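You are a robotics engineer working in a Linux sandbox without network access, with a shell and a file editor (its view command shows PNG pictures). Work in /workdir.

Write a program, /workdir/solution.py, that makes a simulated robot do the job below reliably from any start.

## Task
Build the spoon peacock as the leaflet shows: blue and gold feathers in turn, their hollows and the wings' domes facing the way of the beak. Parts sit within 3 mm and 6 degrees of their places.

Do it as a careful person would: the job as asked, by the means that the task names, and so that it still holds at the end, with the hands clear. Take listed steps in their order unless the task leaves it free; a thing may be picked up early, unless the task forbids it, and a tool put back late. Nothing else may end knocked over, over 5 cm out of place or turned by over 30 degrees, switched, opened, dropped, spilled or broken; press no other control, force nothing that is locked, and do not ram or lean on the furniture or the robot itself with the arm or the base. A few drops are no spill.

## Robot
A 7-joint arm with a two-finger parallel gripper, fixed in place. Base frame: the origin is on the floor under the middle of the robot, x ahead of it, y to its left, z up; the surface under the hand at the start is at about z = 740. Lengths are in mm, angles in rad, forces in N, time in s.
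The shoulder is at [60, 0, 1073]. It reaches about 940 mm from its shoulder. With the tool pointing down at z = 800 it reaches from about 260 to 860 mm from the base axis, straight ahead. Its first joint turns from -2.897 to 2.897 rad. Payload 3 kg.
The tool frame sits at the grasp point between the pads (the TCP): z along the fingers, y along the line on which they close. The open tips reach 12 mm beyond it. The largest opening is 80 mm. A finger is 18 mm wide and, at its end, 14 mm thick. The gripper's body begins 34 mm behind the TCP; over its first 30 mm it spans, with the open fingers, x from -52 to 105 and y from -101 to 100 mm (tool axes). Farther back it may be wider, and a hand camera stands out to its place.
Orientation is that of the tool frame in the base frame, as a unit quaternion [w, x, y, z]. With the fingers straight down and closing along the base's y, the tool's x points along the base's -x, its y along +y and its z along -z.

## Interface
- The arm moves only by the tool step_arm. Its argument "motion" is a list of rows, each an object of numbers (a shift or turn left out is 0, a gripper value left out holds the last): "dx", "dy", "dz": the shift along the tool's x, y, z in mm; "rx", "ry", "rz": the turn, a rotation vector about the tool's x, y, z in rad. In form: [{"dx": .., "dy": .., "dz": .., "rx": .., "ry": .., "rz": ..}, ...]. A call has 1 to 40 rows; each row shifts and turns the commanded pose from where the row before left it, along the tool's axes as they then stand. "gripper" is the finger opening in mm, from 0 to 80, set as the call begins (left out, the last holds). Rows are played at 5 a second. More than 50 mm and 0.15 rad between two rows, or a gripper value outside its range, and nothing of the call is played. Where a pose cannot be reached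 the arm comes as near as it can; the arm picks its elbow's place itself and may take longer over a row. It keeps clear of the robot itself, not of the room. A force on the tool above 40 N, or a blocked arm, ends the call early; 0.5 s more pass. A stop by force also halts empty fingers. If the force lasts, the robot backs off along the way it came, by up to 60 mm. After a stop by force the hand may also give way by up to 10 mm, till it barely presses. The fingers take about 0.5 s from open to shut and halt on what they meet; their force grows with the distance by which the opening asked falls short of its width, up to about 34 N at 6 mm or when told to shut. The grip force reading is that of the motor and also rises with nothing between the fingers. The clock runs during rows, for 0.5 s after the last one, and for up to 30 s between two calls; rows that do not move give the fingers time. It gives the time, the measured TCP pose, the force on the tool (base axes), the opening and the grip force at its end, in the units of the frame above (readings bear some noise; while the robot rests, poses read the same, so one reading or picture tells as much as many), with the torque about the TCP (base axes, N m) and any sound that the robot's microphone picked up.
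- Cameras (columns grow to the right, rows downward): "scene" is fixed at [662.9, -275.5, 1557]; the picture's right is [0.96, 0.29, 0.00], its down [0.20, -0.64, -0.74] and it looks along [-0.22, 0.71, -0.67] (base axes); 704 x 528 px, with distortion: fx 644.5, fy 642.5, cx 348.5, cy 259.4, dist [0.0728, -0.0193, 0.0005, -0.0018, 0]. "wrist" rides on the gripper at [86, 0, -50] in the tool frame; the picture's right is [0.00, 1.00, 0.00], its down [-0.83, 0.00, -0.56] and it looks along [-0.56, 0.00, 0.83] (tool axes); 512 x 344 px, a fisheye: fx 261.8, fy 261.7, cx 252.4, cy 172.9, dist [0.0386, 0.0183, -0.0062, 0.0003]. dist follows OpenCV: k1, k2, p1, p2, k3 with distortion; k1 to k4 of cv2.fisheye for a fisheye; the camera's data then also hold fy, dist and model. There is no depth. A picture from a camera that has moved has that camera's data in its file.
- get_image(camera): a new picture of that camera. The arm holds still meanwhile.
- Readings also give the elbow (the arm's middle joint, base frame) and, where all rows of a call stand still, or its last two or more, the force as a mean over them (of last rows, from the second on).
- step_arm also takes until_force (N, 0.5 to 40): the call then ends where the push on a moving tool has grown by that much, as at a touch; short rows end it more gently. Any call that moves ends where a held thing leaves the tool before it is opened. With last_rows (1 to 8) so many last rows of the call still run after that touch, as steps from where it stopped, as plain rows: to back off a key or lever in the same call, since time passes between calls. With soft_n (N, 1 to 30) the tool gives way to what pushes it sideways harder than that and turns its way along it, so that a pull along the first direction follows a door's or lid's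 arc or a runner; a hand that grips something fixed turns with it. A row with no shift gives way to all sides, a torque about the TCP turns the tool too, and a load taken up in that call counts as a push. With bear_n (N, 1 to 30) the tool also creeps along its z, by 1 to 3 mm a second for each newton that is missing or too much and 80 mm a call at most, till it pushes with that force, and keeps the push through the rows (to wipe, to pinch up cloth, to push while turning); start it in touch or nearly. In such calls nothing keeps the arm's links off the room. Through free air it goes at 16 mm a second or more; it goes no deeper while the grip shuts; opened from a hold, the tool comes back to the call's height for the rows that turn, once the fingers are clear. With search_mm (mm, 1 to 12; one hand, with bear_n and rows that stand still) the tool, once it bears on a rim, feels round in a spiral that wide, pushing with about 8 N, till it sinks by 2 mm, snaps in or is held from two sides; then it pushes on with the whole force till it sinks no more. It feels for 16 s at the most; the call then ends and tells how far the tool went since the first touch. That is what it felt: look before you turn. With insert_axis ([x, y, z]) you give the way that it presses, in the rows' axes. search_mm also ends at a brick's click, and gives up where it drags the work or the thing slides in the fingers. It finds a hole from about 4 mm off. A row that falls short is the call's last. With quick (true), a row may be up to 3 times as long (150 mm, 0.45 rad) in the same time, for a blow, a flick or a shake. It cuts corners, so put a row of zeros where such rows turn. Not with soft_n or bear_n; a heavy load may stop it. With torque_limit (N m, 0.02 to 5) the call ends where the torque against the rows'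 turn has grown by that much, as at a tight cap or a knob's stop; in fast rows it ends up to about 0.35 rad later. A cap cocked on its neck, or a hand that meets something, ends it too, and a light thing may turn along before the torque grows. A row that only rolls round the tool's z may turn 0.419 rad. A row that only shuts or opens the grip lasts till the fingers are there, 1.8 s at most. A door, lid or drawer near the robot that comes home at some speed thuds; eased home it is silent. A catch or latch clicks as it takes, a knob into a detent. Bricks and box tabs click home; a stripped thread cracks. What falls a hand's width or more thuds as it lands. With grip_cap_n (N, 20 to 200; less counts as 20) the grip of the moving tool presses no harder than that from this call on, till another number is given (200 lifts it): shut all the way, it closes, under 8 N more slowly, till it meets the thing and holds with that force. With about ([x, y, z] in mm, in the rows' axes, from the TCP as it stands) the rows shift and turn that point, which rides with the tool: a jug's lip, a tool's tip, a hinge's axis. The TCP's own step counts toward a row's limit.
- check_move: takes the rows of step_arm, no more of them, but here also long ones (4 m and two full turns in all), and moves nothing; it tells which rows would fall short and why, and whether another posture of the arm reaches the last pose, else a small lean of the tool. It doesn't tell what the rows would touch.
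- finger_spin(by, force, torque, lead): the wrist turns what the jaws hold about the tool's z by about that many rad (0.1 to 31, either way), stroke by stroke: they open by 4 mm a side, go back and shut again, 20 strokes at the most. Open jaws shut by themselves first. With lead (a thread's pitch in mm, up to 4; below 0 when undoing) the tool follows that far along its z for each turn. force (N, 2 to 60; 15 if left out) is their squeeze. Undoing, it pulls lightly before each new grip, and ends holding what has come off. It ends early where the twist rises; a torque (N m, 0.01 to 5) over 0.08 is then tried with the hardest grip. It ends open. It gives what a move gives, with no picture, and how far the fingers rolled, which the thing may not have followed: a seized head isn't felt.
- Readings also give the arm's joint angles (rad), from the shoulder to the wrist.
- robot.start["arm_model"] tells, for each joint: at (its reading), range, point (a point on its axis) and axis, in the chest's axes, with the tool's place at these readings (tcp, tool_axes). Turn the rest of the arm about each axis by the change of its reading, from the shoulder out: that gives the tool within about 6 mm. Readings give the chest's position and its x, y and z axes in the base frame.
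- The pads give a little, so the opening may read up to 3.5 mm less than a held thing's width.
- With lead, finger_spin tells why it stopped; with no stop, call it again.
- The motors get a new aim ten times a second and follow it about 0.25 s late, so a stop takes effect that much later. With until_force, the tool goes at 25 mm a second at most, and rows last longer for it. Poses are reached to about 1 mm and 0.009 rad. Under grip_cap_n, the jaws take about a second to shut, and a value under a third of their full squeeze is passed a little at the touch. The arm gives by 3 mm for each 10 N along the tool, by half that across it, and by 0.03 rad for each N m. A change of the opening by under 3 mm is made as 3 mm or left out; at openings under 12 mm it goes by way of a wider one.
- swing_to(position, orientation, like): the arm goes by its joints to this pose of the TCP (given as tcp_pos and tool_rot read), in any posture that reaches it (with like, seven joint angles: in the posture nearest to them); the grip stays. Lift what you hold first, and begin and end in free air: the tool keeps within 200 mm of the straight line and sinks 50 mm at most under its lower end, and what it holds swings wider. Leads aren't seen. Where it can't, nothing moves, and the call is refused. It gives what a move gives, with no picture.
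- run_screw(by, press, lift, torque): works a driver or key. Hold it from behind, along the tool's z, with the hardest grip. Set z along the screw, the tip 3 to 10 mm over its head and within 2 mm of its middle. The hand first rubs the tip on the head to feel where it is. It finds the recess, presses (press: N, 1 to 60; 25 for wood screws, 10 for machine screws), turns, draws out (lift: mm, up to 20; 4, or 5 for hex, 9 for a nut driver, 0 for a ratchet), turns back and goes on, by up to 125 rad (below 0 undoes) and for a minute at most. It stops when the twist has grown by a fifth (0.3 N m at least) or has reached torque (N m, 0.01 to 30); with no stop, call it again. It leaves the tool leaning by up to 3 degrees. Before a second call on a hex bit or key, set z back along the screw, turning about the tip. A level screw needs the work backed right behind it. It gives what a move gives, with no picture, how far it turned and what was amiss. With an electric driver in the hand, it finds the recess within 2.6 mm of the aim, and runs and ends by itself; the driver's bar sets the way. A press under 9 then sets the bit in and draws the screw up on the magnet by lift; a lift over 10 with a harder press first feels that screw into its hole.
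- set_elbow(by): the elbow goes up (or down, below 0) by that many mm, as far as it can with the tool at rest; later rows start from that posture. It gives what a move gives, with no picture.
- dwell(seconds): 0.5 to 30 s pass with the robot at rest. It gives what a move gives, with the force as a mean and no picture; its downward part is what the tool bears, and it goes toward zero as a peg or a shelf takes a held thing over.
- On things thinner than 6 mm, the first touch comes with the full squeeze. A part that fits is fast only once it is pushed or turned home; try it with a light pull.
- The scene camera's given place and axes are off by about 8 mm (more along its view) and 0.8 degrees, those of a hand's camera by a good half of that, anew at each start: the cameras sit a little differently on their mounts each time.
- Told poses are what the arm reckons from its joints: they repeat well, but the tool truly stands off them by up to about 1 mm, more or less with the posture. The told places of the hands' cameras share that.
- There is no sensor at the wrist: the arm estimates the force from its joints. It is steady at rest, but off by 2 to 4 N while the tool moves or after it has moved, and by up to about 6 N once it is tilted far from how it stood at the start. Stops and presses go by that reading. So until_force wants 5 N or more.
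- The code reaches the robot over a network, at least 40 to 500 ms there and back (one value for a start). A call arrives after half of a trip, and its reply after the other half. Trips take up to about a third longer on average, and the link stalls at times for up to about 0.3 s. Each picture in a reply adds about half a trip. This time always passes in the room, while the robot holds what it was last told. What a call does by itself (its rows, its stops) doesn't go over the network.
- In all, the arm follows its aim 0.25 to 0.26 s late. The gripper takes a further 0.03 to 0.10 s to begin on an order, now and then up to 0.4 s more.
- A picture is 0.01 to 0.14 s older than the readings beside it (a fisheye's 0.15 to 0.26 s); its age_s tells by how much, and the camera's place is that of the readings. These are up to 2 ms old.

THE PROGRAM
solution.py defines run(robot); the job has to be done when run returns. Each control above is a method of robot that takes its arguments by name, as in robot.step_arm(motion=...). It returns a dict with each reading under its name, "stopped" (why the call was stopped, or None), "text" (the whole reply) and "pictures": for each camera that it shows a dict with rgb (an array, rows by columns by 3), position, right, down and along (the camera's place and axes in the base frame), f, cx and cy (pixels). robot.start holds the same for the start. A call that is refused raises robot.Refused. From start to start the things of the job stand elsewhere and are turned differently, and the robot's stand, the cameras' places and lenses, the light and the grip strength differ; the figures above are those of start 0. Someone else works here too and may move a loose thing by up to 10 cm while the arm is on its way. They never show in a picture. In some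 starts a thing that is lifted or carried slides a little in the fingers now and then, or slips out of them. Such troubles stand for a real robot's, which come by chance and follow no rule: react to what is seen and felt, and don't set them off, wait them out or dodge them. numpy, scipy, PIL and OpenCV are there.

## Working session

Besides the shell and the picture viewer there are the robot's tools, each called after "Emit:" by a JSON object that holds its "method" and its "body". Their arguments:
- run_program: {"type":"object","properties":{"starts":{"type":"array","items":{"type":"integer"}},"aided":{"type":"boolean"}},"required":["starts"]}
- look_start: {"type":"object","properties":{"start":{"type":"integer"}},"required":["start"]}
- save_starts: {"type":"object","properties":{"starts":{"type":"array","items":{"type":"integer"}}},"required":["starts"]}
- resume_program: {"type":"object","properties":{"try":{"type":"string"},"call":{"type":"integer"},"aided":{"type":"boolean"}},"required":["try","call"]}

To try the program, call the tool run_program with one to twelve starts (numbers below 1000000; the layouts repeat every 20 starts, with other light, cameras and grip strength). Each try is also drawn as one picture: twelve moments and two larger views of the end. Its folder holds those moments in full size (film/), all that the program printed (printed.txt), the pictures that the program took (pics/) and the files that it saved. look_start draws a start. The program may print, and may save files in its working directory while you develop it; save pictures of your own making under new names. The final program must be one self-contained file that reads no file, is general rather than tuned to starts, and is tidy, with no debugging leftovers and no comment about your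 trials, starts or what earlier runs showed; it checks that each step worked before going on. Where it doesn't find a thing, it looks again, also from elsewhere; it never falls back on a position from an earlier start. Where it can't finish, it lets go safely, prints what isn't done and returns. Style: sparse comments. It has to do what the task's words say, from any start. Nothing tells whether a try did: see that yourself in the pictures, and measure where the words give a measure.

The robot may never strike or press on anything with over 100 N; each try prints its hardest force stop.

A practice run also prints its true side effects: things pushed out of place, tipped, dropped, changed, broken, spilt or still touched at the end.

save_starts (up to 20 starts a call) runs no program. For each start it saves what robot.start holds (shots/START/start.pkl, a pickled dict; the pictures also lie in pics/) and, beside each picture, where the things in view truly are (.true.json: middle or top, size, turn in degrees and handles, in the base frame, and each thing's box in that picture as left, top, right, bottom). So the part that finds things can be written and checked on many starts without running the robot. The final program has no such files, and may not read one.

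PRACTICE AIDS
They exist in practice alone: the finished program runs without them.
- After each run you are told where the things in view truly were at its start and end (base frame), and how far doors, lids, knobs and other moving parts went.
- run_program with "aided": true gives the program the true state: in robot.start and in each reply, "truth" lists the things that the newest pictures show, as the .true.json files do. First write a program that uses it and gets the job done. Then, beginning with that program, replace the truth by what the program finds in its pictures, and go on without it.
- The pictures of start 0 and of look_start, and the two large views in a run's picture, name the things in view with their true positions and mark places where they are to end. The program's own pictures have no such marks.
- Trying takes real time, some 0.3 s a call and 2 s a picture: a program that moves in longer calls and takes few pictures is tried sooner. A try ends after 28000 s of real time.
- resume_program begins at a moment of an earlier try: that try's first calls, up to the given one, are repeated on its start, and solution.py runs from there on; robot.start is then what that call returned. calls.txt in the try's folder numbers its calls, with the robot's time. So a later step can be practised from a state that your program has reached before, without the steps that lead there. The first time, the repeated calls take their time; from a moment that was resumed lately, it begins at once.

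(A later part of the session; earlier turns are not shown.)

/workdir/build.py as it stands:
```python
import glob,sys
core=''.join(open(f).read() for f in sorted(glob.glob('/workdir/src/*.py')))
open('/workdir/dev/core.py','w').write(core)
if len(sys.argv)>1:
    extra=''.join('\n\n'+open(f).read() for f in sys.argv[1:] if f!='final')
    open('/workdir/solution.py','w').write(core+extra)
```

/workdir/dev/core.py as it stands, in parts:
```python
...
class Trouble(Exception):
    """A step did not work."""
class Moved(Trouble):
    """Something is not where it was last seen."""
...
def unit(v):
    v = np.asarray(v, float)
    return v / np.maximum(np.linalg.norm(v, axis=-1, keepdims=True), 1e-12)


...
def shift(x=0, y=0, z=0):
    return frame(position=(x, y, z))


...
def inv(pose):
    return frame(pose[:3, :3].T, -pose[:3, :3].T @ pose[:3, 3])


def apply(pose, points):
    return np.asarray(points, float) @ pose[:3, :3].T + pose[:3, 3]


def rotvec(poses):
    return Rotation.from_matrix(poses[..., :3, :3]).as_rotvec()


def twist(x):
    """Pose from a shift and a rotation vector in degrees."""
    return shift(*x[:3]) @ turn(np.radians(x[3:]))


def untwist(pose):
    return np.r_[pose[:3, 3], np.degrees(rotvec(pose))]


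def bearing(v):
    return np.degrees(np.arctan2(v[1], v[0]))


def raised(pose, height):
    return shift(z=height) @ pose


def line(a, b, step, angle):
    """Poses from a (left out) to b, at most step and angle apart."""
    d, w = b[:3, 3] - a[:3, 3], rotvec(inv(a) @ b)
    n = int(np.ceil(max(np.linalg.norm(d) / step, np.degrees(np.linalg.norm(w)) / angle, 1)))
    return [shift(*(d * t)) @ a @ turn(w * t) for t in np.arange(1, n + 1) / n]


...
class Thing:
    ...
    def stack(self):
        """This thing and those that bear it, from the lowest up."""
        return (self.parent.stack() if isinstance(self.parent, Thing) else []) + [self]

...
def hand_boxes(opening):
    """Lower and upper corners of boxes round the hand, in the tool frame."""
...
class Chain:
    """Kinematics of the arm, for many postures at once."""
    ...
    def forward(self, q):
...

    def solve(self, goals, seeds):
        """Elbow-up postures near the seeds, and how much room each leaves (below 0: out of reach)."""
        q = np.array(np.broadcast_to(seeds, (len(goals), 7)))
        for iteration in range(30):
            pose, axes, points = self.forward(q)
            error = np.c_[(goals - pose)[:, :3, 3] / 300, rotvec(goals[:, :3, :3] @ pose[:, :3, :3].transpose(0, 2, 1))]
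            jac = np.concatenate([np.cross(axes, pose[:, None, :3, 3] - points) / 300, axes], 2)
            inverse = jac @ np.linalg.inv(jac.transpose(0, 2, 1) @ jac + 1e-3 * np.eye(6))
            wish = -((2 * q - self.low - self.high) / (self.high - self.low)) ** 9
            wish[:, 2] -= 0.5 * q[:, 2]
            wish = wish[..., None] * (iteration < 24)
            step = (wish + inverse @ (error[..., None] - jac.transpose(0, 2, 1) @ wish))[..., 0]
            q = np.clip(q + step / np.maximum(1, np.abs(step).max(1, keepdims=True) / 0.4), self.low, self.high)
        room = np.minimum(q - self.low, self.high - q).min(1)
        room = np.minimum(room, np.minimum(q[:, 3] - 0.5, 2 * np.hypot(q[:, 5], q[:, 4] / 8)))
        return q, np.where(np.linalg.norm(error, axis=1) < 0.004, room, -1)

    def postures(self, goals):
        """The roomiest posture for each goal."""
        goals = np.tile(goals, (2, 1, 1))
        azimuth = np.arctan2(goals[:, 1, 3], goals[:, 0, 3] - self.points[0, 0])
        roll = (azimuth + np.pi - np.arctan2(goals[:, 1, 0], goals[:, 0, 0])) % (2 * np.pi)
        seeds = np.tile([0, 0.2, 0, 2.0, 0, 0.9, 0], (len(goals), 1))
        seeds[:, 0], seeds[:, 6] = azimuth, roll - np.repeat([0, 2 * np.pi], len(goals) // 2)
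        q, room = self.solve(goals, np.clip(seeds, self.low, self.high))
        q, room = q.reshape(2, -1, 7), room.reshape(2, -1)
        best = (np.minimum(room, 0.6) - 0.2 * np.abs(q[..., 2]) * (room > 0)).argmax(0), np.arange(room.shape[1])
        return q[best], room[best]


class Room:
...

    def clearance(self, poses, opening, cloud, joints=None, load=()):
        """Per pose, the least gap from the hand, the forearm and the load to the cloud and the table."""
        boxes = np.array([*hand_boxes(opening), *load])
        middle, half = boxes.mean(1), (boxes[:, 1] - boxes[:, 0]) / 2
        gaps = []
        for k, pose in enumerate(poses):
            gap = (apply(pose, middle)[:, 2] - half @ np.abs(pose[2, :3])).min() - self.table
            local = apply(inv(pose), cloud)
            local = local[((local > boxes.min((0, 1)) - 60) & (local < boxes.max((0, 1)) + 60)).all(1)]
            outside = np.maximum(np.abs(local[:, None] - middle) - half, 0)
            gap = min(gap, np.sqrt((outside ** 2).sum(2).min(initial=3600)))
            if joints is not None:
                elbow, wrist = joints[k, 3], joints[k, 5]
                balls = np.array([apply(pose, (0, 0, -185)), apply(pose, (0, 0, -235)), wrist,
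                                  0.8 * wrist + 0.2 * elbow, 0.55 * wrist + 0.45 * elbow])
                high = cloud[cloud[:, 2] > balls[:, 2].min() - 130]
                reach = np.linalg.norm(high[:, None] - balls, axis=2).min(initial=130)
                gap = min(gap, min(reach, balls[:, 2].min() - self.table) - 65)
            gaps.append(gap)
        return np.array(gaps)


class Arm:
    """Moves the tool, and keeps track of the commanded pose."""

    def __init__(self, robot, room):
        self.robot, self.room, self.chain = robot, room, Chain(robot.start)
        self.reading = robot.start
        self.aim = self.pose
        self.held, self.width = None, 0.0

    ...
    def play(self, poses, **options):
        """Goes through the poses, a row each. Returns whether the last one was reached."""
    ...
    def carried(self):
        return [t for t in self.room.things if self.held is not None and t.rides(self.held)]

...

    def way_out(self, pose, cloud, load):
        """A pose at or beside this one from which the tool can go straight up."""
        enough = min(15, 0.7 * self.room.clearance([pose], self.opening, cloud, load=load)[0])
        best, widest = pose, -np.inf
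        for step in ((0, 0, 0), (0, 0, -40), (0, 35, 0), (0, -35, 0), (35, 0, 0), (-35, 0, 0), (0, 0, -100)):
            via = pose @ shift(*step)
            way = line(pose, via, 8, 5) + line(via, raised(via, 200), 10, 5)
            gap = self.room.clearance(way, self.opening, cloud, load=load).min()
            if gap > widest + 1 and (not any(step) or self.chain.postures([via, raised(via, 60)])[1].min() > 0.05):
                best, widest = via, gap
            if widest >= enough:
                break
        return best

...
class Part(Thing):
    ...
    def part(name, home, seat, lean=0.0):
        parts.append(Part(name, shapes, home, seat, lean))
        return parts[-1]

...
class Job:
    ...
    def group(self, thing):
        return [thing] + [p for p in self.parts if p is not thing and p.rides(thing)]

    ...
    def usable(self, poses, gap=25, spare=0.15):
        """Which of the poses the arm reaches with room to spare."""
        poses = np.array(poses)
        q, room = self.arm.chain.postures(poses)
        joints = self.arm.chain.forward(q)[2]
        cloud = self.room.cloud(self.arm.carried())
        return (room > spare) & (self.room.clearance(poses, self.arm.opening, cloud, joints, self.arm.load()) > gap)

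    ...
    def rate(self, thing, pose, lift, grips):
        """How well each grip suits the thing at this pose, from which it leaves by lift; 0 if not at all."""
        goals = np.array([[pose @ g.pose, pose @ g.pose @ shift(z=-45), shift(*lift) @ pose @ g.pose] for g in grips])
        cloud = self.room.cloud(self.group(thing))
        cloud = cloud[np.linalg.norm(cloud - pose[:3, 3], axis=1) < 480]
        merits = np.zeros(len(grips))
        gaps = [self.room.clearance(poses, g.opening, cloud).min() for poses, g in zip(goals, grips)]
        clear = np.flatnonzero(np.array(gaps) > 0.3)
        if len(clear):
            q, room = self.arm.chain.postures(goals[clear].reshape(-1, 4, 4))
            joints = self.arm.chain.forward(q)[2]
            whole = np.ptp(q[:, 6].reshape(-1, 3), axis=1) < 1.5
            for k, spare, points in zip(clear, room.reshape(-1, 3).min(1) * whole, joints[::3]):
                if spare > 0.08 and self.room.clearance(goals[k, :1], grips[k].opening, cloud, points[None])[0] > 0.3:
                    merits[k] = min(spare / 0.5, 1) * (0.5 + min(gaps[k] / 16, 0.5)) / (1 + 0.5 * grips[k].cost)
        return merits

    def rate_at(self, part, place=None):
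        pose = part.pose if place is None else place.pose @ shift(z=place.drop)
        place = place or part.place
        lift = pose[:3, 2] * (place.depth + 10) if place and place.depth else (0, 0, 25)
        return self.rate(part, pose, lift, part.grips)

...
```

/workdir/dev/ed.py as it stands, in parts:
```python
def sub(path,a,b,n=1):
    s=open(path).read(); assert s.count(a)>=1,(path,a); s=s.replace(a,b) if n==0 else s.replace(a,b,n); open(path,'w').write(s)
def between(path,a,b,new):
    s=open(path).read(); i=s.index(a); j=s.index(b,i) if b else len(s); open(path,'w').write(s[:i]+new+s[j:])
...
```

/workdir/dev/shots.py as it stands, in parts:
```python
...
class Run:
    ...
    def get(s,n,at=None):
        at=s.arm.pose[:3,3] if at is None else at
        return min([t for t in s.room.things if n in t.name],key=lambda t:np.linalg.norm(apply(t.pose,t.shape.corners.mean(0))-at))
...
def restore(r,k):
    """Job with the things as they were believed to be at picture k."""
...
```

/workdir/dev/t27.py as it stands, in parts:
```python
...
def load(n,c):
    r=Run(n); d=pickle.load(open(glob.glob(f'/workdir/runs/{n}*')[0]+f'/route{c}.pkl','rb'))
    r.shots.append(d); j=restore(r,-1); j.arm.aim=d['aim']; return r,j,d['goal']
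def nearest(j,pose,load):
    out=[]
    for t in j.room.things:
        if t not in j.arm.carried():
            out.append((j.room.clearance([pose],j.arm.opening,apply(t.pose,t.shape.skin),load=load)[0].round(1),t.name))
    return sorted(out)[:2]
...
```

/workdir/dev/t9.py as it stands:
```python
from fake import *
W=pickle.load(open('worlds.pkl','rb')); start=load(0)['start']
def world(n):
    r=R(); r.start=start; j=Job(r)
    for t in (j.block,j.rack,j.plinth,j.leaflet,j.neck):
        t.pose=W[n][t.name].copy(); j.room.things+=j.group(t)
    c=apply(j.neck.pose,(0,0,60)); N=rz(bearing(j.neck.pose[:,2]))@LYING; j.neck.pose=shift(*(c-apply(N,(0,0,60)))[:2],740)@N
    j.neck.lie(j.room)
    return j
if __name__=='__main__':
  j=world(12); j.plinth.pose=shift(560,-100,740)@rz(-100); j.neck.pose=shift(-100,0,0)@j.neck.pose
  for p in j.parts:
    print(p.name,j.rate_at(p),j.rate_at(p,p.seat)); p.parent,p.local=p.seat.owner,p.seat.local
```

View /workdir/v/a.png

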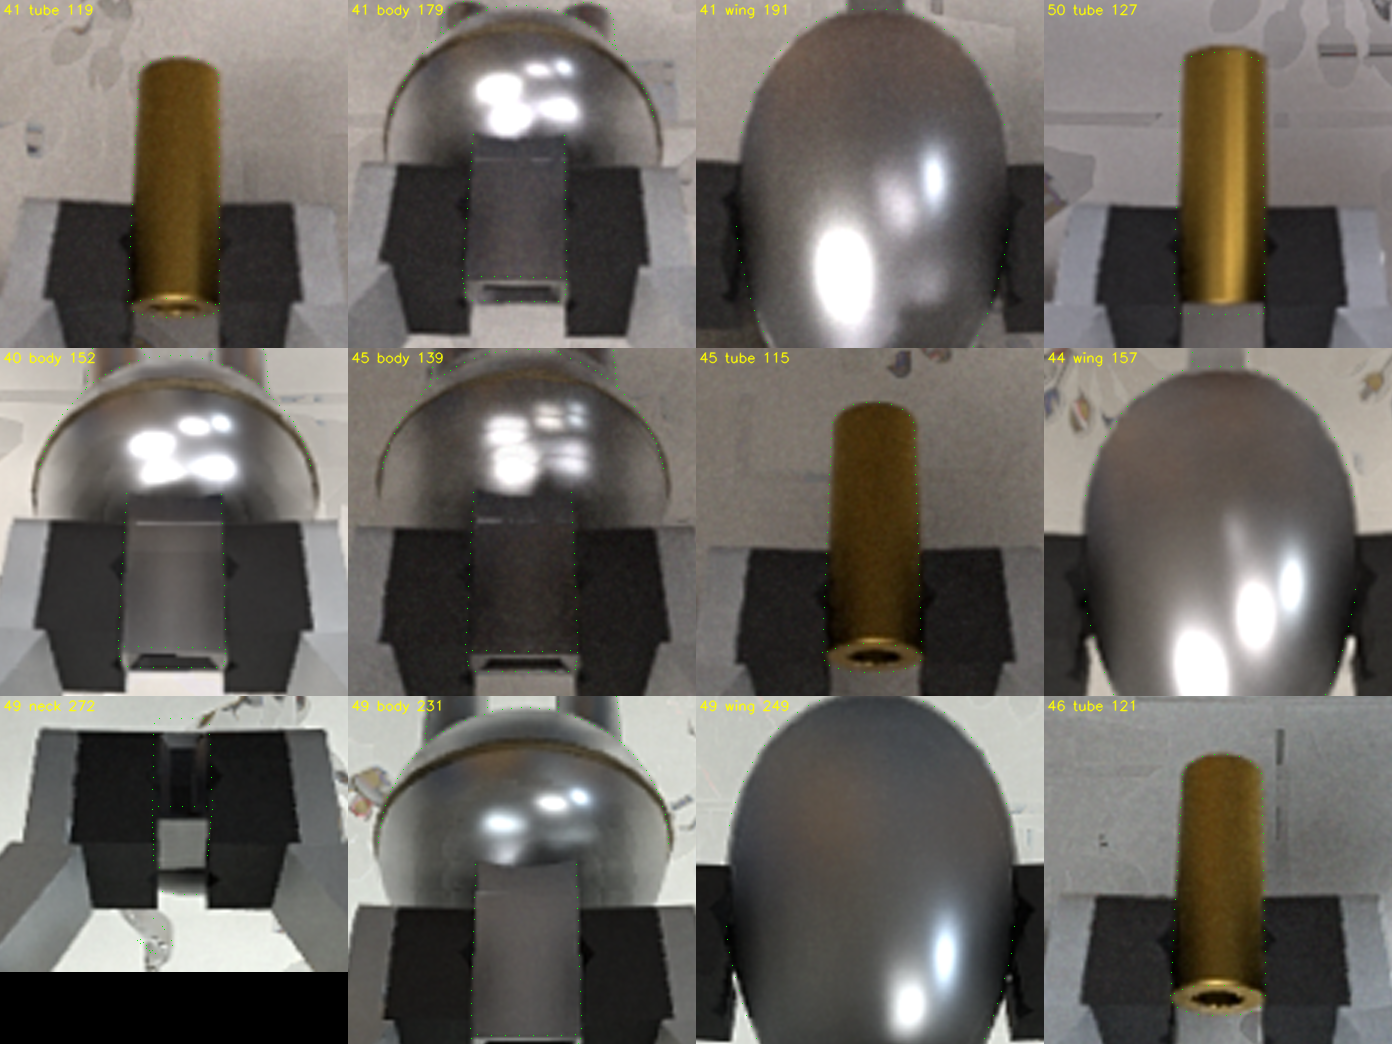

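```bash
cd /workdir && grep -A12 -m1 "plan neck" runs/022_start44/log.txt | cut -c1-260; echo; grep -A24 -m1 "plan neck" runs/022_start43/log.txt | cut -c1-260; echo; grep -B8 -m1 "no grip" runs/022_start48/log.txt | cut -c1-200; echo;  grep -B8 -m1 "no grip" runs/022_start52/log.txt | cut -c1-200; echo; grep -B16 -A22 -m1 "body did not go" runs/022_start49/log.txt | cut -c1-220
```

```text
 820.8 c506 plan neck
 820.8 c506    grip 6 to rack [ 50. -40.   4.   0.   0. 180.]
 820.8 c506 take neck 
 831.9 c509    fit [181] neck 0.60 [ 0.3 -2.   0.1 -1.3 -0.1 -1. ]
 833.7 c511    fit [181, 182] neck 0.60 [ 0.  -0.   0.1 -0.1  0.  -0.3]
 838.1 c514    creep [-0.1  0.3  0.1] [ 0.5  0.5 -0.2] [-0.1  0.2 -0.2]
 838.1 c515    ! stopped in row 1: the force on the tool passed its limit at 76 N (the readings are from after the stop); the commanded pose is now the measured one [] F [0.1, 1.8, -0.9] open 5.8
 839.1 c515    open 5.8 err [-0.7  0.   1.9 -0.  -0.2 -0. ] q [ 1.3  0.4 -0.4  2.5  1.9  0.4  0.9] F [ 0.1  1.8 -0.9]
 841.4 c516 inspect neck
 841.4 c516 TROUBLE Trouble no clear way was found ['advance', 'inspect', 'travel2', 'travel', 'route'] [335.6 322.2 785.3]
 841.4 c516 inspect neck
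 841.4 c516 TROUBLE Trouble no clear way was found ['advance', 'inspect', 'travel2', 'travel', 'route'] [335.6 322.2 785.3]
 841.4 c516 inspect neck

 886.6 c508 plan neck
 886.6 c508    grip 17 to rack [ 50. -40.   4.   0.   0. 180.]
 886.6 c508 take neck 
 896.7 c511    fit [183] neck 0.52 [-0.1  0.4 -0.2  0.1  0.1 -1.6]
 898.7 c513    fit [183, 184] neck 0.52 [-0.1 -0.2 -0.  -0.1  0.1 -0.8]
 902.3 c515    creep [ 0.8  0.3 -0.3] [0.2 0.1 0.5]
 907.0 c518 TROUBLE Moved the fingers did not get hold of the neck ['advance', 'pick', 'take2', 'take'] [792.4 251.  794.6]
 907.0 c518 survey
 907.0 c519    ! None ['out of reach, approached as far as the arm can: row 11 (row 11: the arm is stretched; short by 19.0 mm and 0.0 rad)'] F [-0.1, 1.2, 0.4] open 15.1
 935.5 c533 find neck 
 952.0 c539    fit [192, 193, 194] neck 0.48 [ 1.2 -3.2  1.2 -3.3 -0.9 -6.8]
 952.0 c539    fit [192, 193, 194] neck 0.16 [ 0.5 -0.2  1.5  0.5 -0.2 -3.3]
 952.0 c539    fit [192, 193, 194] neck 0.20 [-1.3 11.7  2.8  4.8  0.6  0.8]
 952.0 c539    fit [192, 193, 194] neck 0.20 [-0.6 -3.2  3.9 -0.4  0.2 -0.6]
 952.0 c539    fit [192, 193, 194] neck 0.13 [-0.2  8.  -0.1  2.5  0.1 -2.8]
 952.0 c539    fit [192, 193, 194] neck 0.13 [ 0.1  2.5  1.  -0.9 -0.1 -1.3]
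 952.0 c539    [ 843.8  281.8  743.1  116.6   31.1 -126.8] truth [144.5 211.5   7.3] off [0.9 1.2 0.1] tilt 88 vs 87.1
 952.0 c539 plan neck
 952.0 c539    grip 9 to rack [-50. -40.   4.   0.   0. 180.]
 952.0 c539 take neck 
 962.6 c542    fit [195] neck 0.50 [-0.6  1.3  0.2  0.4  0.2  2.3]
 964.5 c544    fit [195, 196] neck 0.48 [-0.4  1.   0.1  0.6  0.3  0.3]
 970.9 c548    creep [-0.2  0.   0.1] [ 0.1  0.8 -0.1] [ 0.  -0.9 -0. ] [0.1 0.6 0.3]
 972.4 c549    open 5.8 err [ 0.1  0.   0.2  0.  -0.  -0. ] q [ 0.7  1.1 -0.5  1.3  0.8  0.9 -0.4] F [-0.3  0.8 -1.9]
 974.8 c550 inspect neck

 750.1 c389      at [-0.3  1.  45.   0.1 -0.2 -0.1] F [-2.   2.6  2.6]
 752.3 c391    fit [139] plinth 0.56 [-0.1 -0.4  0.1  0.1  0.  -0. ]
 752.3 c391      at [-0.4  1.1 35.6 -0.1 -0.1 -0. ] F [1.8 1.5 1. ]
 757.6 c394    [0. 0. 0. 0. 0. 0.] q [ 0.4  0.5  0.2  2.1  0.2  0.3 -0.7] F [ 1.2  0.1 -0.9]
 757.6 c394 study tube
 764.9 c398     study 0.67
 764.9 c398    [ 0.1  0.2  0.9  0.2 -0.2  0. ] truth [ 12.5 -16.3  46.8] off [ 0.4 -0.5  0.8] tilt 0 vs 0.8
 764.9 c398 plan body
 764.9 c398 TROUBLE Trouble no grip suits the body ['advance', 'plan'] [573.7 330.2 864.5]

 316.5 c176      at [ 0.1  0.1 13.1  0.2  0.1  0.1] F [-1.6 -1.3 -0.4]
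 318.8 c178    fit [66] plinth 0.72 [-0.   0.1  0.2 -0.   0.  -0.2] fan 0.43 [-0.1 -0.3  0.1 -0.1  0.   0.1]
 318.8 c178      at [-0.4  0.4 -0.8  0.2  0.1  0.3] F [-2.8  0.1  1.2]
 323.3 c181    [0. 0. 0. 0. 0. 0.] q [ 0.6  0.1 -0.3  2.2 -0.6  1.2 -0.7] F [-0.1  1.3 -2.8]
 323.3 c181 study gold feather
 333.3 c185     study 0.64
 333.3 c185    [ 0.   0.3  1.1 -0.2 -3.1 -0.1] truth [-62.   42.  149.1] off [ 0.4  1.1 -1.5] tilt 40 vs 39.3
 333.3 c185 plan blue feather
 333.3 c185 TROUBLE Trouble no grip suits the blue feather ['advance', 'plan'] [ 481.8  -37.9 1015.5]

1198.2 c610    fit [230] block 0.75 [ 0.  -0.1  0.  -0.  -0.   0. ]
1198.2 c610 inspect body
1203.9 c616     fit_held 0
1203.9 c616    truth [273.4 177.2 166.1] off [ 0.2  0.1 -0.4] tilt 15 vs 15.3 open 12.5 vs grip [ 0.4  0.1 -0.3  0.3 -0.1  0.2]
1203.9 c616 plan body
1203.9 c616    grip 3 to plinth [  0. -16.  62.   0.   0.   0.]
1203.9 c616 insert body  
1212.0 c618    fit [234] plinth 0.60 [ 0.1 -0.1  0.3  0.   0.   0.1]
1212.0 c618      at [ 0.   0.1 46.1  0.   0.  -0.1] F [-0.8 -1.   3. ]
1212.0 c618     fit_held 0
1214.0 c620    fit [234, 235] plinth 0.59 [ 0.  -0.   0.4 -0.   0.   0. ]
1219.7 c625    creep [0.9 0.2 0.1] [ 0.5 -0.3  0.6] [ 0.5 -0.2  0.6] [ 0.5 -0.2  0.6] [ 0.3 -0.1  0.6]
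1219.7 c626    ! stopped in row 5: the force on the tool changed by as much as was asked; the commanded pose now lies on the row's line, as far along as the tool got [] F [0.3, -0.2, 2.4] open 12.5
1221.3 c627    fit [236] plinth 0.63 [ 0.4 -0.1  0.1 -0.   0.   0.1]
1221.3 c627      at [-1.  -0.4 19.2  0.4 -0.1 -0.2] F [0.1 0.4 2.4]
1221.3 c627 withdraw body 
1223.0 c628 TROUBLE Trouble the body did not go in ['advance', 'insert'] [588.9 122.4 899.5]
1223.0 c628 inspect body
1233.4 c634     fit_held 0
1233.4 c634    truth [272.6 175.9 165.7] off [ 0.   0.2 -0.2] tilt 16 vs 15.5 open 12.5 vs grip [ 0.2  0.1 -0.6  0.1 -0.7  0.1]
1233.4 c634 plan body
1233.4 c634    grip 3 to plinth [  0. -16.  62.   0.   0.   0.]
1233.4 c634 insert body  
1241.4 c636    fit [240] plinth 0.60 [-0.2 -0.1  0.1 -0.  -0.  -0. ]
1241.4 c636      at [ 0.2  0.3 45.6  0.1  0.1  0.2] F [-0.4 -0.4  3.2]
1241.4 c636     fit_held 0
1243.4 c638    fit [240, 241] plinth 0.61 [-0.1  0.1  0.1 -0.  -0.  -0. ]
1250.3 c644    creep [ 0.8 -0.2  0.2] [ 0.4 -0.3  0. ] [-0.5  0.5  0.2] [-0.5  0.5  0.1] [ 0.4 -0.1 -0.5] [ 0.5 -0.3  0.2]
1251.8 c646    fit [242] plinth 0.60 [-0.1 -0.1 -0.1  0.  -0.   0.1]
1251.8 c646      at [-0.1  0.4 11.   0.1  0.  -0.3] F [-1.5 -0.5  5.1]
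1253.9 c648    fit [243] plinth 0.62 [ 0.1 -0.   0.1  0.  -0.  -0.1]
1253.9 c648      at [-0.3  0.5  1.2  0.2  0.1 -0.2] F [ 1.  -3.2 15.6]
1258.4 c651    [0. 0. 0. 0. 0. 0.] q [-1.6 -0.4  1.9  2.4  0.6  0.4  0.2] F [-2.1 -0.6  3.4]
1258.4 c651 study body
1267.6 c655     study 0.5
1267.6 c655    [-0.2  0.1  1.  -0.9 -0.3 -0.4] truth [ -0.1 -15.2  97.6] off [ 0.2  0.4 -0.4] tilt 0 vs 0.7
1267.6 c655 plan wing
1267.6 c655    grip 0 to body [16.3 12.1 50.5  0.  45.   0. ]
1267.6 c655 take wing 
```

```bash
cd /workdir/dev && cat > t31.py <<'E'
from shots import *
from t27 import nearest
def why(j,part,place):
    pose = part.pose if place is None else place.pose @ shift(z=place.drop)
    place = place or part.place
    lift = pose[:3, 2] * (place.depth + 10) if place and place.depth else (0, 0, 25)
    cloud=j.room.cloud(j.group(part)); j.room.things.remove(part)
    for g in part.grips:
        G=np.array([pose @ g.pose, pose @ g.pose @ shift(z=-45), shift(*lift) @ pose @ g.pose]); q,room=j.arm.chain.postures(G)
        print('  ',j.room.clearance(G,g.opening,cloud),nearest(j,G[0],())[0],room,q[0],q[:,6])
    j.room.things.append(part)
for n,name in (('022_start48','body'),('022_start52','blue feather')):
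    r=Run(n); j=restore(r,len(r.shots)-1); print(n,untwist(j.plinth.pose),bearing(j.plinth.pose[:2,3]))
    for p in j.parts:
        if p.name==name:
            print(p.name,p.place.local[:3,3],j.rate_at(p),j.rate_at(p,p.seat))
            if name=='body': why(j,p,None); why(j,p,p.seat)
E
python t31.py
```

```text
022_start48 [597.32 404.92 739.07   0.51  -0.11 -47.61] 34.132858567832464
body [-65.  50.  20.] [0. 0. 0.] [1.   0.2  0.89]
   [ 0.   12.87  0.  ] (np.float64(0.0), 'blue feather') [0.86 0.95 0.92] [ 0.43  0.73  0.    1.73  0.14  0.43 -0.34] [-0.34 -0.33 -0.33]
   [ 0.   24.38  0.  ] (np.float64(0.0), 'blue feather') [0.37 0.43 0.43] [ 0.41  0.72  0.04  1.83  0.36  0.18 -0.55] [-0.55 -0.56 -0.53]
   [0. 0. 0.] (np.float64(0.0), 'blue feather') [0.95 1.04 0.98] [ 0.43  0.78  0.    1.58  0.03  0.7  -0.24] [-0.24 -0.24 -0.24]
   [37.67 48.72 36.71] (np.float64(37.7), 'gold feather') [0.63 0.76 0.73] [ 0.64  0.46  0.    2.1   0.09  0.31 -0.18] [-0.18 -0.17 -0.17]
   [41.66 60.   46.72] (np.float64(41.7), 'plinth') [0.11 0.22 0.21] [ 0.61  0.47  0.06  2.19  0.26  0.05 -0.34] [-0.34 -0.35 -0.33]
   [29.18 32.26 27.92] (np.float64(29.2), 'gold feather') [1.06 1.05 1.06] [ 0.64  0.49  0.    1.97  0.02  0.58 -0.12] [-0.12 -0.12 -0.12]
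022_start52 [ 475.37  -44.3   739.63   -0.21   -0.03 -103.71] -5.324531567634791
blue feather [-75.  40.   4.] [1.   0.84 0.   0.73 0.36 0.78 0.18 0.  ] [1.   0.8  0.84 0.   0.4  0.   0.11 0.  ]
blue feather [-25.  40.   4.] [1.   0.84 0.   0.   0.43 0.84 0.16 0.  ] [1.   0.84 0.84 0.58 0.   0.35 0.   0.58]
blue feather [25. 40.  4.] [1.   0.84 0.62 0.   0.53 0.61 0.   0.  ] [1.   0.84 0.84 0.59 1.   0.84 0.84 0.51]
blue feather [75. 40.  4.] [0.   0.48 0.   0.   0.   0.   0.   0.  ] [1.   0.84 0.53 0.67 1.   0.84 0.84 0.73]
```

```bash
cd /workdir/dev && cat > t32.py <<'E'
from shots import *
import sys
for d in sorted(glob.glob('/workdir/runs/02[012]_*')):
    n=d.split('/')[-1]
    try: r=Run(n)
    except Exception as e: continue
    out=[]
    for name in ('peacock neck','peacock plinth','feather block','leaflet','parts block','crest','block'):
        last=None
        for k,s in enumerate([dict(truth=r.start.get('truth',[]),read=dict(time=0))]+r.shots):
            t=[t for t in s['truth'] if t['name']==name]
            if t:
                c=np.array(t[0]['centre'])
                if last is not None and np.linalg.norm(c-last)>12: out.append(f"{name[-6:]}@{s['read']['time']:.0f}:{np.linalg.norm(c-last):.0f}")
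                last=c
    print(n,*out[:7])
print({t['name'] for s in r.shots for t in s['truth']})
E
python t32.py
```

```text
020_start31
020_start42
020_start45
021_start31 k neck@797:497 k neck@798:24 k neck@799:33 k neck@804:398 k neck@805:16 k neck@813:20 k neck@844:24
021_start40
021_start41
021_start42
021_start43 k neck@140:339
021_start44
021_start45
021_start46
021_start47 plinth@100:20 plinth@342:21
021_start48
021_start49
021_start50
022_start40
022_start41 k neck@943:494 k neck@947:294 k neck@951:293 k neck@955:293 k neck@959:371 k neck@963:409 k neck@967:410
022_start42
022_start43 k neck@147:99
022_start44
022_start45
022_start46
022_start47 plinth@110:20
022_start48
022_start49 k neck@1396:431 k neck@1397:24 k neck@1399:32 k neck@1411:327
022_start50 plinth@116:55
022_start52 plinth@108:100
{'leg tube', 'tail fan', 'blue feather', 'parts block', 'wing', 'peacock plinth', 'peacock body', 'peacock neck', 'feather block', 'crest', 'leaflet', 'gold feather'}
```

```bash
cd /workdir && grep -vE "fit \[|creep" runs/022_start43/log.txt | head -24 | cut -c1-200; grep -vE "fit \[|creep" runs/022_start52/log.txt | head -12 | cut -c1-200; cat dev/lay.py | head -30; cat dev/t10.py; cat dev/ed.py
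```

```text
   0.0 c0 survey
  24.3 c15 calibrate
  59.8 c31 find neck 
  74.5 c37    [732.3 347.7 743.5  84.8  57.  -93.6] truth [-152.6  -51.7    8.1] off [-0.1  0.2 -0.4] tilt 88 vs 87.2
  74.5 c37 set_plinth
  74.5 c37 take plinth 
  93.9 c45    open 29.9 err [-0.1  0.  -0.3 -0.  -0.1  0. ] q [ 0.2  0.6  0.4  2.  -0.4  0.6 -0.3] F [-1.6 -0.3  1.2]
 105.2 c50 study plinth
 116.2 c54     study 0.68
 116.2 c54     truth [ 0.1  1.1 40.9] off [0.1 1.1 0.9] tilt 0 vs 0.0
 116.2 c54    [539.  323.6 739.1  -0.    0.  -66.6]
 116.2 c54 take neck 
 132.5 c62    open 5.8 err [ 0.5  0.  -0.  -0.  -0.1  0. ] q [ 0.1  0.9  0.4  1.6 -0.3  0.8 -0.5] F [ 1.   0.7 -0.3]
 134.9 c63 lay neck 
 145.5 c68 find neck 
 154.1 c74    [ 844.3  279.8  744.1  117.2   24.5 -124.2] truth [144.6 214.2   7.9] off [ 0.5  0.7 -0.8] tilt 88 vs 87.6
 154.1 c74 plan fan
 154.1 c74    grip 0 to plinth [ 0. 38. 68.  0.  0.  0.]
 154.1 c74 take fan 
 174.7 c82    open 7.7 err [ 0.4  0.   0.4 -0.  -0.2 -0. ] q [-0.3  0.9  0.5  1.4 -0.5  0.9 -1.9] F [ 0.4  0.9 -1.4]
 177.4 c84 inspect fan
 186.9 c90     fit_held 0
 186.9 c90    truth [-45.8 182.2 168.9] off [ 0.2  0.  -0.2] tilt 30 vs 30.4 open 7.7 vs grip [ 0.2  0.3  0.3  0.1 -0.3  0. ]
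 186.9 c90 plan fan
   0.0 c0 survey
  25.9 c15 calibrate
  59.3 c29 find neck 
  73.3 c35    [ 554.8 -238.1  745.4  -85.8   51.3   83.6] truth [122.5  81.8   7.4] off [ 1.1 -1.  -1. ] tilt 88 vs 88.3
  73.3 c35 set_plinth
  73.3 c35 take plinth 
  96.0 c43    open 30.1 err [-0.4  0.  -0.3 -0.  -0.2 -0. ] q [-0.3  0.1 -0.1  2.8  0.1  0.2 -1. ] F [-2.5  2.1  0.1]
 105.8 c48 study plinth
 111.7 c52     study 0.62
 111.7 c52     truth [ 0.2  1.1 40.5] off [0.2 1.1 0.5] tilt 0 vs 0.0
 111.7 c52    [ 473.9  -43.5  739.5   -0.     0.  -103.4]
 111.7 c52 plan fan
import sys; sys.path.insert(0,'/workdir/dev')
from core import *
import pickle,glob
def load(n):
    return pickle.load(open(glob.glob(f'/workdir/runs/01[45]_start{n}/survey.pkl')[0],'rb'))
ALL=list(range(10))+list(range(30,40))
def truths(d):
    out={}
    for s in d['shots']+[dict(truth=d['start']['truth'])]:
        for t in s['truth']:
            out.setdefault(t['name'],{})[tuple(t['centre'])]=t
    return {k:list(v.values()) for k,v in out.items()}
if __name__=='__main__':
  for n in ALL:
    d=load(n); T=truths(d); row=f'{n:2d}'
    for k in ('peacock plinth','parts block','feather block','leaflet','peacock neck'):
        if k in T:
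            t=T[k][0]; c=t['centre']; az=bearing(c)
            row+=f" | {k.split()[-1][:4]} r{np.hypot(c[0],c[1]):4.0f} az{az:4.0f} rel{(t['yaw']+90-az+180)%360-180:5.0f}"
        else: row+=' | --'
    print(row)
from t9 import *
import collections
for n in (range(20) if len(sys.argv)<2 else map(int,sys.argv[1:])):
    j=world(n); t0=time.time(); row=f'{n:2d} '
    for run in (slice(1, 4), slice(4, 8)): j.parts[run] = sorted(j.parts[run], key=lambda p: np.linalg.norm((p.pose - j.plinth.pose)[:2, 3]))
    try:
        p0=j.plinth.pose; plan=j.plinth_plan()
        if plan: j.plinth.pose=plan[1][-1]
        P=j.plinth.pose; row+=f'mv{np.linalg.norm((P-p0)[:2,3]):3.0f} r{np.hypot(*P[:2,3]):.0f} {(bearing(P[:,1])-bearing(P[:,3])+180)%360-180:3.0f} {time.time()-t0:.0f}s|'
        def move(p,g,pl):
            global row
            k=p.grips.index(g); v=min(j.rate_at(p)[k],j.rate_at(p,pl)[k])
            if v<.35 or p.kind=='neck': row+=f' {p.kind[:2]}{k}:{v*10:.0f}'+('' if pl is p.seat else f'>{pl.owner.name[0] if pl.depth else pl.owner.name[0].upper() if pl.owner else "T"}')
            p.parent,p.local,p.place=pl.owner,pl.local,(pl if pl.depth else None)
            if not pl.depth: p.pose=j.room.settled(p.shape,p.pose,0); p.lie(j.room)
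        if j.foresee(j.neck)[0].max()<.15: move(j.neck,*j.parking(j.neck))
        for p in j.parts:
            while p.place is not p.seat: move(p,*j.plan(p))
    except Trouble as e: row+=' !! '+str(e)
    print(row,f'{time.time()-t0:.0f}s',flush=True)
def sub(path,a,b,n=1):
    s=open(path).read(); assert s.count(a)>=1,(path,a); s=s.replace(a,b) if n==0 else s.replace(a,b,n); open(path,'w').write(s)
def between(path,a,b,new):
    s=open(path).read(); i=s.index(a); j=s.index(b,i) if b else len(s); open(path,'w').write(s[:i]+new+s[j:])
A,B,C,D,E,F,G,H,I=['/workdir/src/'+n+'.py' for n in 'a_geometry b_shapes c_arm d_eye e_survey f_parts g_job h_plan i_handle'.split()]
```

```bash
cd /workdir
rm -rf /tmp/src_old2; cp -r src /tmp/src_old2; PYTHONPATH=dev python - <<'E'
from ed import *
between(C,'    def solve(self, goals, seeds):','    def postures(self, goals):','''    def balls(self, q):
        """Centres and radii of balls round the forearm and the wrist."""
        pose, axes, points = self.forward(q)
        centres = [points[:, 5] + side * axes[:, 5] - back * axes[:, 4]
                   for side, back in ((0, 0), (80, 0), (95, 80), (65, 160), (0, 220), (0, 300))]
        centres += [pose[:, :3, 3] - back * pose[:, :3, 2] for back in (185, 235)]
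        return np.dstack([np.stack(centres, 1), np.tile((62, 60, 48, 55, 68, 70, 62, 60), (len(q), 1))])

    def step(self, q, goals, wish):
        """The least step of the joints toward the goals, and how far off these were."""
        pose, axes, points = self.forward(q)
        error = np.c_[(goals - pose)[:, :3, 3] / 300, rotvec(goals[:, :3, :3] @ pose[:, :3, :3].transpose(0, 2, 1))]
        jac = np.concatenate([np.cross(axes, pose[:, None, :3, 3] - points) / 300, axes], 2)
        inverse = jac @ np.linalg.inv(jac.transpose(0, 2, 1) @ jac + 1e-3 * np.eye(6))
        step = wish + (inverse @ (error[..., None] - jac.transpose(0, 2, 1) @ wish[..., None]))[..., 0]
        step /= np.maximum(1, np.abs(step).max(1, keepdims=True) / 0.4)
        return np.clip(q + step, self.low, self.high), np.linalg.norm(error, axis=1)

    def strain(self, q):
        return (2 * q - self.low - self.high) / (self.high - self.low)

    def room(self, q):
        return np.minimum(np.minimum(q - self.low, self.high - q).min(1), q[:, 3] - 0.5)

    def solve(self, goals, seeds):
        """Elbow-up postures near the seeds, and how much room each leaves (below 0: out of reach)."""
        q = np.array(np.broadcast_to(seeds, (len(goals), 7)))
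        for iteration in range(30):
            q, error = self.step(q, goals, -(self.strain(q) ** 9 + 0.5 * q * np.eye(7)[2]) * (iteration < 24))
        return q, np.where(error < 0.004, np.minimum(self.room(q), 2 * np.hypot(q[:, 5], q[:, 4] / 8)), -1)

    def follow(self, q, poses):
        """The postures that the arm takes along closely spaced poses; None if it would fall short."""
        postures = [np.array([q])]
        for pose in poses:
            q, error = self.step(postures[-1], pose[None], -0.4 * self.strain(postures[-1]) ** 31)
            if error[0] > 0.2:
                return None
            postures.append(q)
        return np.vstack(postures[1:])

''')
between(C,'    def clearance(self, poses','class Arm:','''    def clearance(self, poses, opening, cloud, balls=None, load=()):
        """Per pose, the least gap from the hand, the forearm and the load to the cloud and the table."""
        boxes = np.array([*hand_boxes(opening), *load])
        middle, half = boxes.mean(1), (boxes[:, 1] - boxes[:, 0]) / 2
        gaps = []
        for k, pose in enumerate(poses):
            gap = (apply(pose, middle)[:, 2] - half @ np.abs(pose[2, :3])).min() - self.table
            local = apply(inv(pose), cloud)
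            local = local[((local > boxes.min((0, 1)) - 40) & (local < boxes.max((0, 1)) + 40)).all(1)]
            outside = np.maximum(np.abs(local[:, None] - middle) - half, 0)
            gap = min(gap, np.sqrt((outside ** 2).sum(2).min(initial=1600)))
            if balls is not None:
                centres, radii = balls[k, :, :3], balls[k, :, 3]
                near = cloud[((cloud > centres.min(0) - 110) & (cloud < centres.max(0) + 110)).all(1)]
                reach = np.linalg.norm(near[:, None] - centres, axis=2).min(0, initial=110)
                gap = min(gap, (np.minimum(reach, centres[:, 2] - self.table) - radii).min())
            gaps.append(gap)
        return np.array(gaps)


class Router:
    """Finds a clear way for the arm: out into the open at both ends, and across by the joints."""

    def __init__(self, arm, goal):
        self.chain, self.room, self.opening = arm.chain, arm.room, arm.opening
        self.cloud, self.load = arm.room.cloud(arm.carried()), arm.load()
        (q_goal,), (spare,) = self.chain.postures([goal])
        if spare < 0.02:
            raise Trouble("a pose is out of reach")
        self.ends, self.postures = np.array([arm.aim, goal]), np.array([arm.reading["joint angles"], q_goal])
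        self.gaps = self.clearance(self.ends, self.postures).clip(None, 12)
        self.spare = min(0.1, self.chain.room(self.postures).min() - 0.04)
        self.random, self.care = np.random.default_rng(int(10 * arm.reading["time"])), 1.0

    def clearance(self, poses, q):
        return self.room.clearance(poses, self.opening, self.cloud, self.chain.balls(q), self.load)

    def clear(self, poses, q):
        """Whether the gaps are wide enough: they have to grow with the distance from the ends."""
        if q is None or self.chain.room(q).min() < self.spare:
            return False
        away = np.linalg.norm((poses[:, None] - self.ends)[:, :, :2] * (100, 100, 100, 1), axis=(2, 3))
        wanted = (self.gaps - 0.3 * np.abs(self.gaps) - 0.3 + 0.15 * away).min(1).clip(None, 25)
        wanted = np.minimum(wanted, self.care * wanted)
        return all((self.clearance(poses[k::4], q[k::4]) >= wanted[k::4]).all() for k in range(min(4, len(q))))

    def leave(self, way, q, tidy):
        """Adds a step toward the open to the way; returns the posture there."""
        last = way[-1]
        inward = -40 * unit(last[:3, 3] * (1, 1, 0))
        steps = [raised(last, 40), shift(*inward) @ raised(last, 30), last @ shift(z=-40)] * tidy
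        steps += [shift(*inward / 4) @ raised(last, 15) @ twist(self.random.normal(size=6) * np.repeat([28, 7], 3))
                  for _ in range(10)]
        for step in steps:
            poses = np.array(line(last, step, 10, 3))
            postures = self.chain.follow(q, poses)
            if self.clear(poses, postures):
                way.append(step)
                return postures[-1]
        return q

    def find(self):
        """The poses of the way, closely spaced."""
        for attempt, self.care in enumerate((1, 1, 0.6, 0.6, 0.6, 0.3, 0.3, 0.3, 0.3, 0.3)):
            ways, tips = [[end] for end in self.ends], self.postures.copy()
            for count in range(12):
                q = np.linspace(*tips, int(np.abs(tips[1] - tips[0]).max() / 0.03) + 2)
                across = self.chain.forward(q)[0]
                if self.clear(across, q):
                    out, back = ([pose for a, b in zip(way, way[1:]) for pose in line(a, b, 10, 3)]
                                 for way in (ways[0], ways[1][::-1]))
                    poses = np.array([*across[1:-1], ways[1][-1], *back])
                    if self.clear(poses, self.chain.follow(tips[0], poses)):
                        return out + list(poses)
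                heights = [way[-1][2, 3] for way in ways]
                for side in (0, 1):
                    if heights[side] < min(heights) + 20 + 15 * count:
                        tips[side] = self.leave(ways[side], tips[side], count >= attempt % 4)
        raise Trouble("no clear way was found")


''')
between(C,'    def way_out(self',None,'''    def lift_elbow(self):
        now = np.array([self.reading["joint angles"]])
        q, spare = self.chain.solve(self.pose[None], now)
        elbows = self.chain.forward(np.vstack([now, q]))[2][:, 3, 2]
        if spare[0] > 0.05 and elbows[1] > elbows[0] + 15:
            q = self.chain.step(np.linspace(now[0], q[0], 12), np.array([self.pose] * 12), np.zeros((12, 7)))[0]
            gaps = self.room.clearance([self.pose] * 12, self.opening, self.room.cloud(self.carried()), self.chain.balls(q))
            if gaps.min() >= min(gaps[0], 20):
                self.reading = self.robot.set_elbow(by=200)

    def travel(self, goal):
        """Takes a clear way to the goal, in long rows and with a rest at each corner."""
        step, angle = (45, 8) if self.held is None else (32, 6)
        for _ in range(3):
            way, poses = [self.aim] + Router(self, goal).find(), [self.aim]
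            moves = unit(np.diff(np.array(way) * (100, 100, 100, 1), axis=0).reshape(-1, 16))
            for pose, after, bend in zip(way[1:], way[2:], (moves[1:] * moves[:-1]).sum(1) < 0.85):
                if bend or len(line(poses[-1], after, step, angle)) > 1:
                    poses += line(poses[-1], pose, step, angle) + [pose] * int(bend)
            if self.play(poses[1:] + line(poses[-1], goal, step, angle) + [goal]):
                self.lift_elbow()
                self.aim = self.aim @ twist(untwist(inv(self.aim) @ self.pose) * np.repeat([0.5, 0.3], 3))
                return
            if self.reading["stopped"]:
                raise Moved("the arm was stopped on its way")
        raise Trouble("the arm does not get to its goal")
''')
sub(G,'''        joints = self.arm.chain.forward(q)[2]
        cloud = self.room.cloud(self.arm.carried())
        return (room > spare) & (self.room.clearance(poses, self.arm.opening, cloud, joints, self.arm.load()) > gap)''','''        cloud, balls = self.room.cloud(self.arm.carried()), self.arm.chain.balls(q)
        return (room > spare) & (self.room.clearance(poses, self.arm.opening, cloud, balls, self.arm.load()) > gap)''')
sub(H,'joints = self.arm.chain.forward(q)[2]','balls = self.arm.chain.balls(q[::3])')
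sub(H,'''for k, spare, points in zip(clear, room.reshape(-1, 3).min(1) * whole, joints[::3]):
                if spare > 0.08 and self.room.clearance(goals[k, :1], grips[k].opening, cloud, points[None])[0] > 0.3:''','''for k, spare, arm in zip(clear, room.reshape(-1, 3).min(1) * whole, balls):
                if spare > 0.08 and self.room.clearance(goals[k, :1], grips[k].opening, cloud, arm[None])[0] > 0.3:''')
E
python build.py && cd dev && cat > t33.py <<'E'
from t27 import *
for n,c in (('022_start44',479),('022_start44',516),('022_start46',592),('022_start49',740),('022_start50',351),('022_start41',596)):
    r,j,goal=load(n,c); t=time.time(); R_=Router(j.arm,goal)
    try: w=R_.find(); print(n,c,'gaps',R_.gaps,len(w),R_.care,round(time.time()-t,1),'top',max(p[2,3] for p in w).round())
    except Trouble as e: print(n,c,R_.gaps,e,time.time()-t)
E
python t33.py
```

```text
022_start44 479 gaps [12. 12.] 79 1 0.2 top 1104.0
022_start44 516 gaps [11.18 12.  ] 95 1 0.3 top 1086.0
022_start46 592 gaps [12. 12.] 19 1 0.1 top 1021.0
022_start49 740 [12. 12.] no clear way was found 3.42134952545166
022_start50 351 gaps [12. 12.] 87 1 0.9 top 1089.0
022_start41 596 [-14.21  -9.9 ] no clear way was found 6.661098480224609
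```

```bash
cd /workdir/dev && cat > t33.py <<'E'
from t27 import *
r,j,goal=load('022_start49',740); a=j.arm
print(a.chain.solve(a.pose[None],np.array([a.reading['joint angles']])),a.chain.postures([a.pose]),a.chain.postures([goal]),untwist(a.pose),a.pose[:3,:3])
R_=Router(a,goal); print(R_.spare)
ways,tips=[[e] for e in R_.ends],R_.postures.copy()
for k in range(10):
    for s in (0,1): tips[s]=R_.leave(ways[s],tips[s],True)
    q=np.linspace(*tips,60); P=a.chain.forward(q)[0]; f=a.chain.follow(tips[0],P)
    print(ways[0][-1][:3,3],ways[1][-1][:3,3],tips[0],R_.clearance(P,q).min().round(),None if f is None else (f[-1],a.chain.room(f).min()))
E
python t33.py
```

```text
(array([[ 0.13,  0.49, -0.47,  2.41, -1.66,  1.28, -0.26]]), array([0.62])) (array([[-0.34,  0.44, -0.01,  2.42, -1.77,  1.47, -0.29]]), array([0.62])) (array([[-0.93,  0.7 ,  0.45,  2.15, -0.67, -0.08, -0.02]]), array([0.24])) [ 429.5  -340.1   886.9    65.42  -74.2    62.4 ] [[ 0.   -0.99 -0.13]
 [-0.04  0.13 -0.99]
 [ 1.    0.01 -0.04]]
0.1
[ 429.52 -340.16  926.64] [ 646.43 -214.9   851.7 ] [ 1.07  1.5  -1.33  2.57 -0.49  0.25 -0.9 ] -234.0 (array([-0.9 ,  0.56,  0.54,  2.23,  0.1 , -0.04, -0.67]), np.float64(0.23203266087476182))
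[ 429.52 -340.16  966.64] [ 646.43 -214.9   891.7 ] [ 1.1   1.46 -1.42  2.6  -0.52  0.24 -0.96] -223.0 (array([-0.92,  0.45,  0.57,  2.25,  0.23,  0.04, -0.74]), np.float64(0.2727891888356473))
[ 429.52 -340.16 1006.64] [ 646.43 -214.9   931.7 ] [ 1.12  1.42 -1.52  2.62 -0.56  0.24 -1.03] -213.0 (array([-0.88,  0.34,  0.55,  2.24,  0.37,  0.14, -0.82]), np.float64(0.31229351137054806))
[ 429.52 -340.16 1046.64] [ 646.43 -214.9   971.7 ] [ 1.14  1.38 -1.62  2.63 -0.59  0.24 -1.11] -203.0 (array([-0.78,  0.24,  0.45,  2.23,  0.47,  0.24, -0.87]), np.float64(0.3516289391623566))
[ 429.52 -340.16 1086.64] [ 646.43 -214.9  1011.7 ] [ 1.16  1.34 -1.72  2.63 -0.61  0.25 -1.19] -193.0 (array([-0.65,  0.15,  0.31,  2.21,  0.5 ,  0.35, -0.85]), np.float64(0.3916107613128199))
[ 429.52 -340.16 1126.64] [ 646.43 -214.9  1051.7 ] [ 1.18  1.3  -1.82  2.61 -0.63  0.27 -1.27] -183.0 (array([-0.53,  0.08,  0.18,  2.18,  0.47,  0.44, -0.81]), np.float64(0.4243287656706842))
[ 429.52 -340.16 1166.64] [ 646.43 -214.9  1091.7 ] [ 1.2   1.25 -1.91  2.59 -0.65  0.3  -1.35] -173.0 (array([-0.42,  0.03,  0.05,  2.14,  0.43,  0.53, -0.76]), np.float64(0.4503070499642865))
[ 429.52 -340.16 1206.64] [ 646.43 -214.9  1131.7 ] [ 1.22  1.21 -1.99  2.55 -0.66  0.33 -1.43] -162.0 (array([-0.32, -0.02, -0.07,  2.09,  0.38,  0.62, -0.71]), np.float64(0.4871742118164515))
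[ 429.52 -340.16 1246.64] [ 646.43 -214.9  1171.7 ] [ 1.24  1.16 -2.06  2.5  -0.67  0.36 -1.51] -149.0 (array([-0.2 , -0.05, -0.18,  2.02,  0.33,  0.71, -0.65]), np.float64(0.5343801666752093))
[ 429.52 -340.16 1286.64] [ 646.43 -214.9  1211.7 ] [ 1.26  1.12 -2.13  2.45 -0.67  0.4  -1.59] -130.0 (array([-0.09, -0.07, -0.3 ,  1.95,  0.29,  0.8 , -0.61]), np.float64(0.5914047679852223))
```

```bash
cd /workdir && PYTHONPATH=dev python - <<'E'
from ed import *
between(C,'                q = np.linspace(*tips, int(','                heights = [way[-1]','''                heights = [way[-1][2, 3] for way in ways]
                n = int(np.abs(tips[1] - tips[0]).max() / 0.03) + 2
                across = self.chain.forward(np.linspace(*tips, n))[0]
                across[:, 2, 3] = np.maximum(across[:, 2, 3], np.linspace(*heights, n))
                out, back = ([pose for a, b in zip(way, way[1:]) for pose in line(a, b, 10, 3)]
                             for way in (ways[0], ways[1][::-1]))
                poses = np.array([*across[1:-1], ways[1][-1], *back])
                if self.clear(poses, self.chain.follow(tips[0], poses)):
                    return out + list(poses)
''')
sub(C,'''list(poses)
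                heights = [way[-1][2, 3] for way in ways]
''','''list(poses)
''')
E
python build.py && cd dev && cat > t33.py <<'E'
from t27 import *
for n,c in (('022_start44',479),('022_start44',516),('022_start46',592),('022_start49',740),('022_start50',351)):
    r,j,goal=load(n,c); t=time.time(); R_=Router(j.arm,goal)
    try: w=R_.find(); print(n,c,'gaps',R_.gaps,len(w),R_.care,round(time.time()-t,1),'top',max(p[2,3] for p in w).round())
    except Trouble as e: print(n,c,R_.gaps,e,time.time()-t)
E
python t33.py; cat t9.py | head -30; cat worlds.py | head -30
```

```text
022_start44 479 gaps [12. 12.] 73 1 0.2 top 1064.0
022_start44 516 gaps [11.18 12.  ] 95 1 0.4 top 1086.0
022_start46 592 gaps [12. 12.] 15 1 0.0 top 998.0
022_start49 740 gaps [12. 12.] 67 1 0.1 top 886.0
022_start50 351 gaps [12. 12.] 78 1 0.9 top 1044.0
from fake import *
W=pickle.load(open('worlds.pkl','rb')); start=load(0)['start']
def world(n):
    r=R(); r.start=start; j=Job(r)
    for t in (j.block,j.rack,j.plinth,j.leaflet,j.neck):
        t.pose=W[n][t.name].copy(); j.room.things+=j.group(t)
    c=apply(j.neck.pose,(0,0,60)); N=rz(bearing(j.neck.pose[:,2]))@LYING; j.neck.pose=shift(*(c-apply(N,(0,0,60)))[:2],740)@N
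    j.neck.lie(j.room)
    return j
if __name__=='__main__':
  j=world(12); j.plinth.pose=shift(560,-100,740)@rz(-100); j.neck.pose=shift(-100,0,0)@j.neck.pose
  for p in j.parts:
    print(p.name,j.rate_at(p),j.rate_at(p,p.seat)); p.parent,p.local=p.seat.owner,p.seat.local
from fake import *
W={}
for n in ALL:
    d=load(n); r=R(); r.start=d['start']; j=Job(r); eye=j.eye
    P=[Picture(s['data'],s['tool'],s['opening']) for s in d['shots']]
    tp={}
    for s in d['shots']+[d['start']]: tp={**true_poses(s['truth']),**tp}
    for t in (j.block,j.rack,j.plinth): t.pose=tp[t.name]; j.room.things+=j.group(t)
    eye.fit(P,{t:level(1,.5,.2) for t in (j.block,j.rack,j.plinth)},False,1.,8)
    c=j.finder.sheet(P)
    j.choose(P,j.leaflet,c,2); tp['leaflet']=j.leaflet.pose
    ctr=tp['neck'][:3,3]; N=rz(bearing(tp['neck'][:,0])+70)@LYING; N=shift(*(ctr-apply(N,(0,-11.7,51)))[:2],740)@N
    j.neck.pose=N; j.room.things.append(j.neck); s=eye.fit(P,{j.neck:j.slack(j.neck,4)}); tp['neck']=j.neck.pose
    W[n%20]=tp; print(n,round(eye.score(P,[j.leaflet]),2),np.round(s,2),untwist(inv(c[0][1])@j.leaflet.pose).round(),untwist(tp['leaflet'])[[0,1,5]].round())
pickle.dump(W,open('worlds.pkl','wb'))
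```

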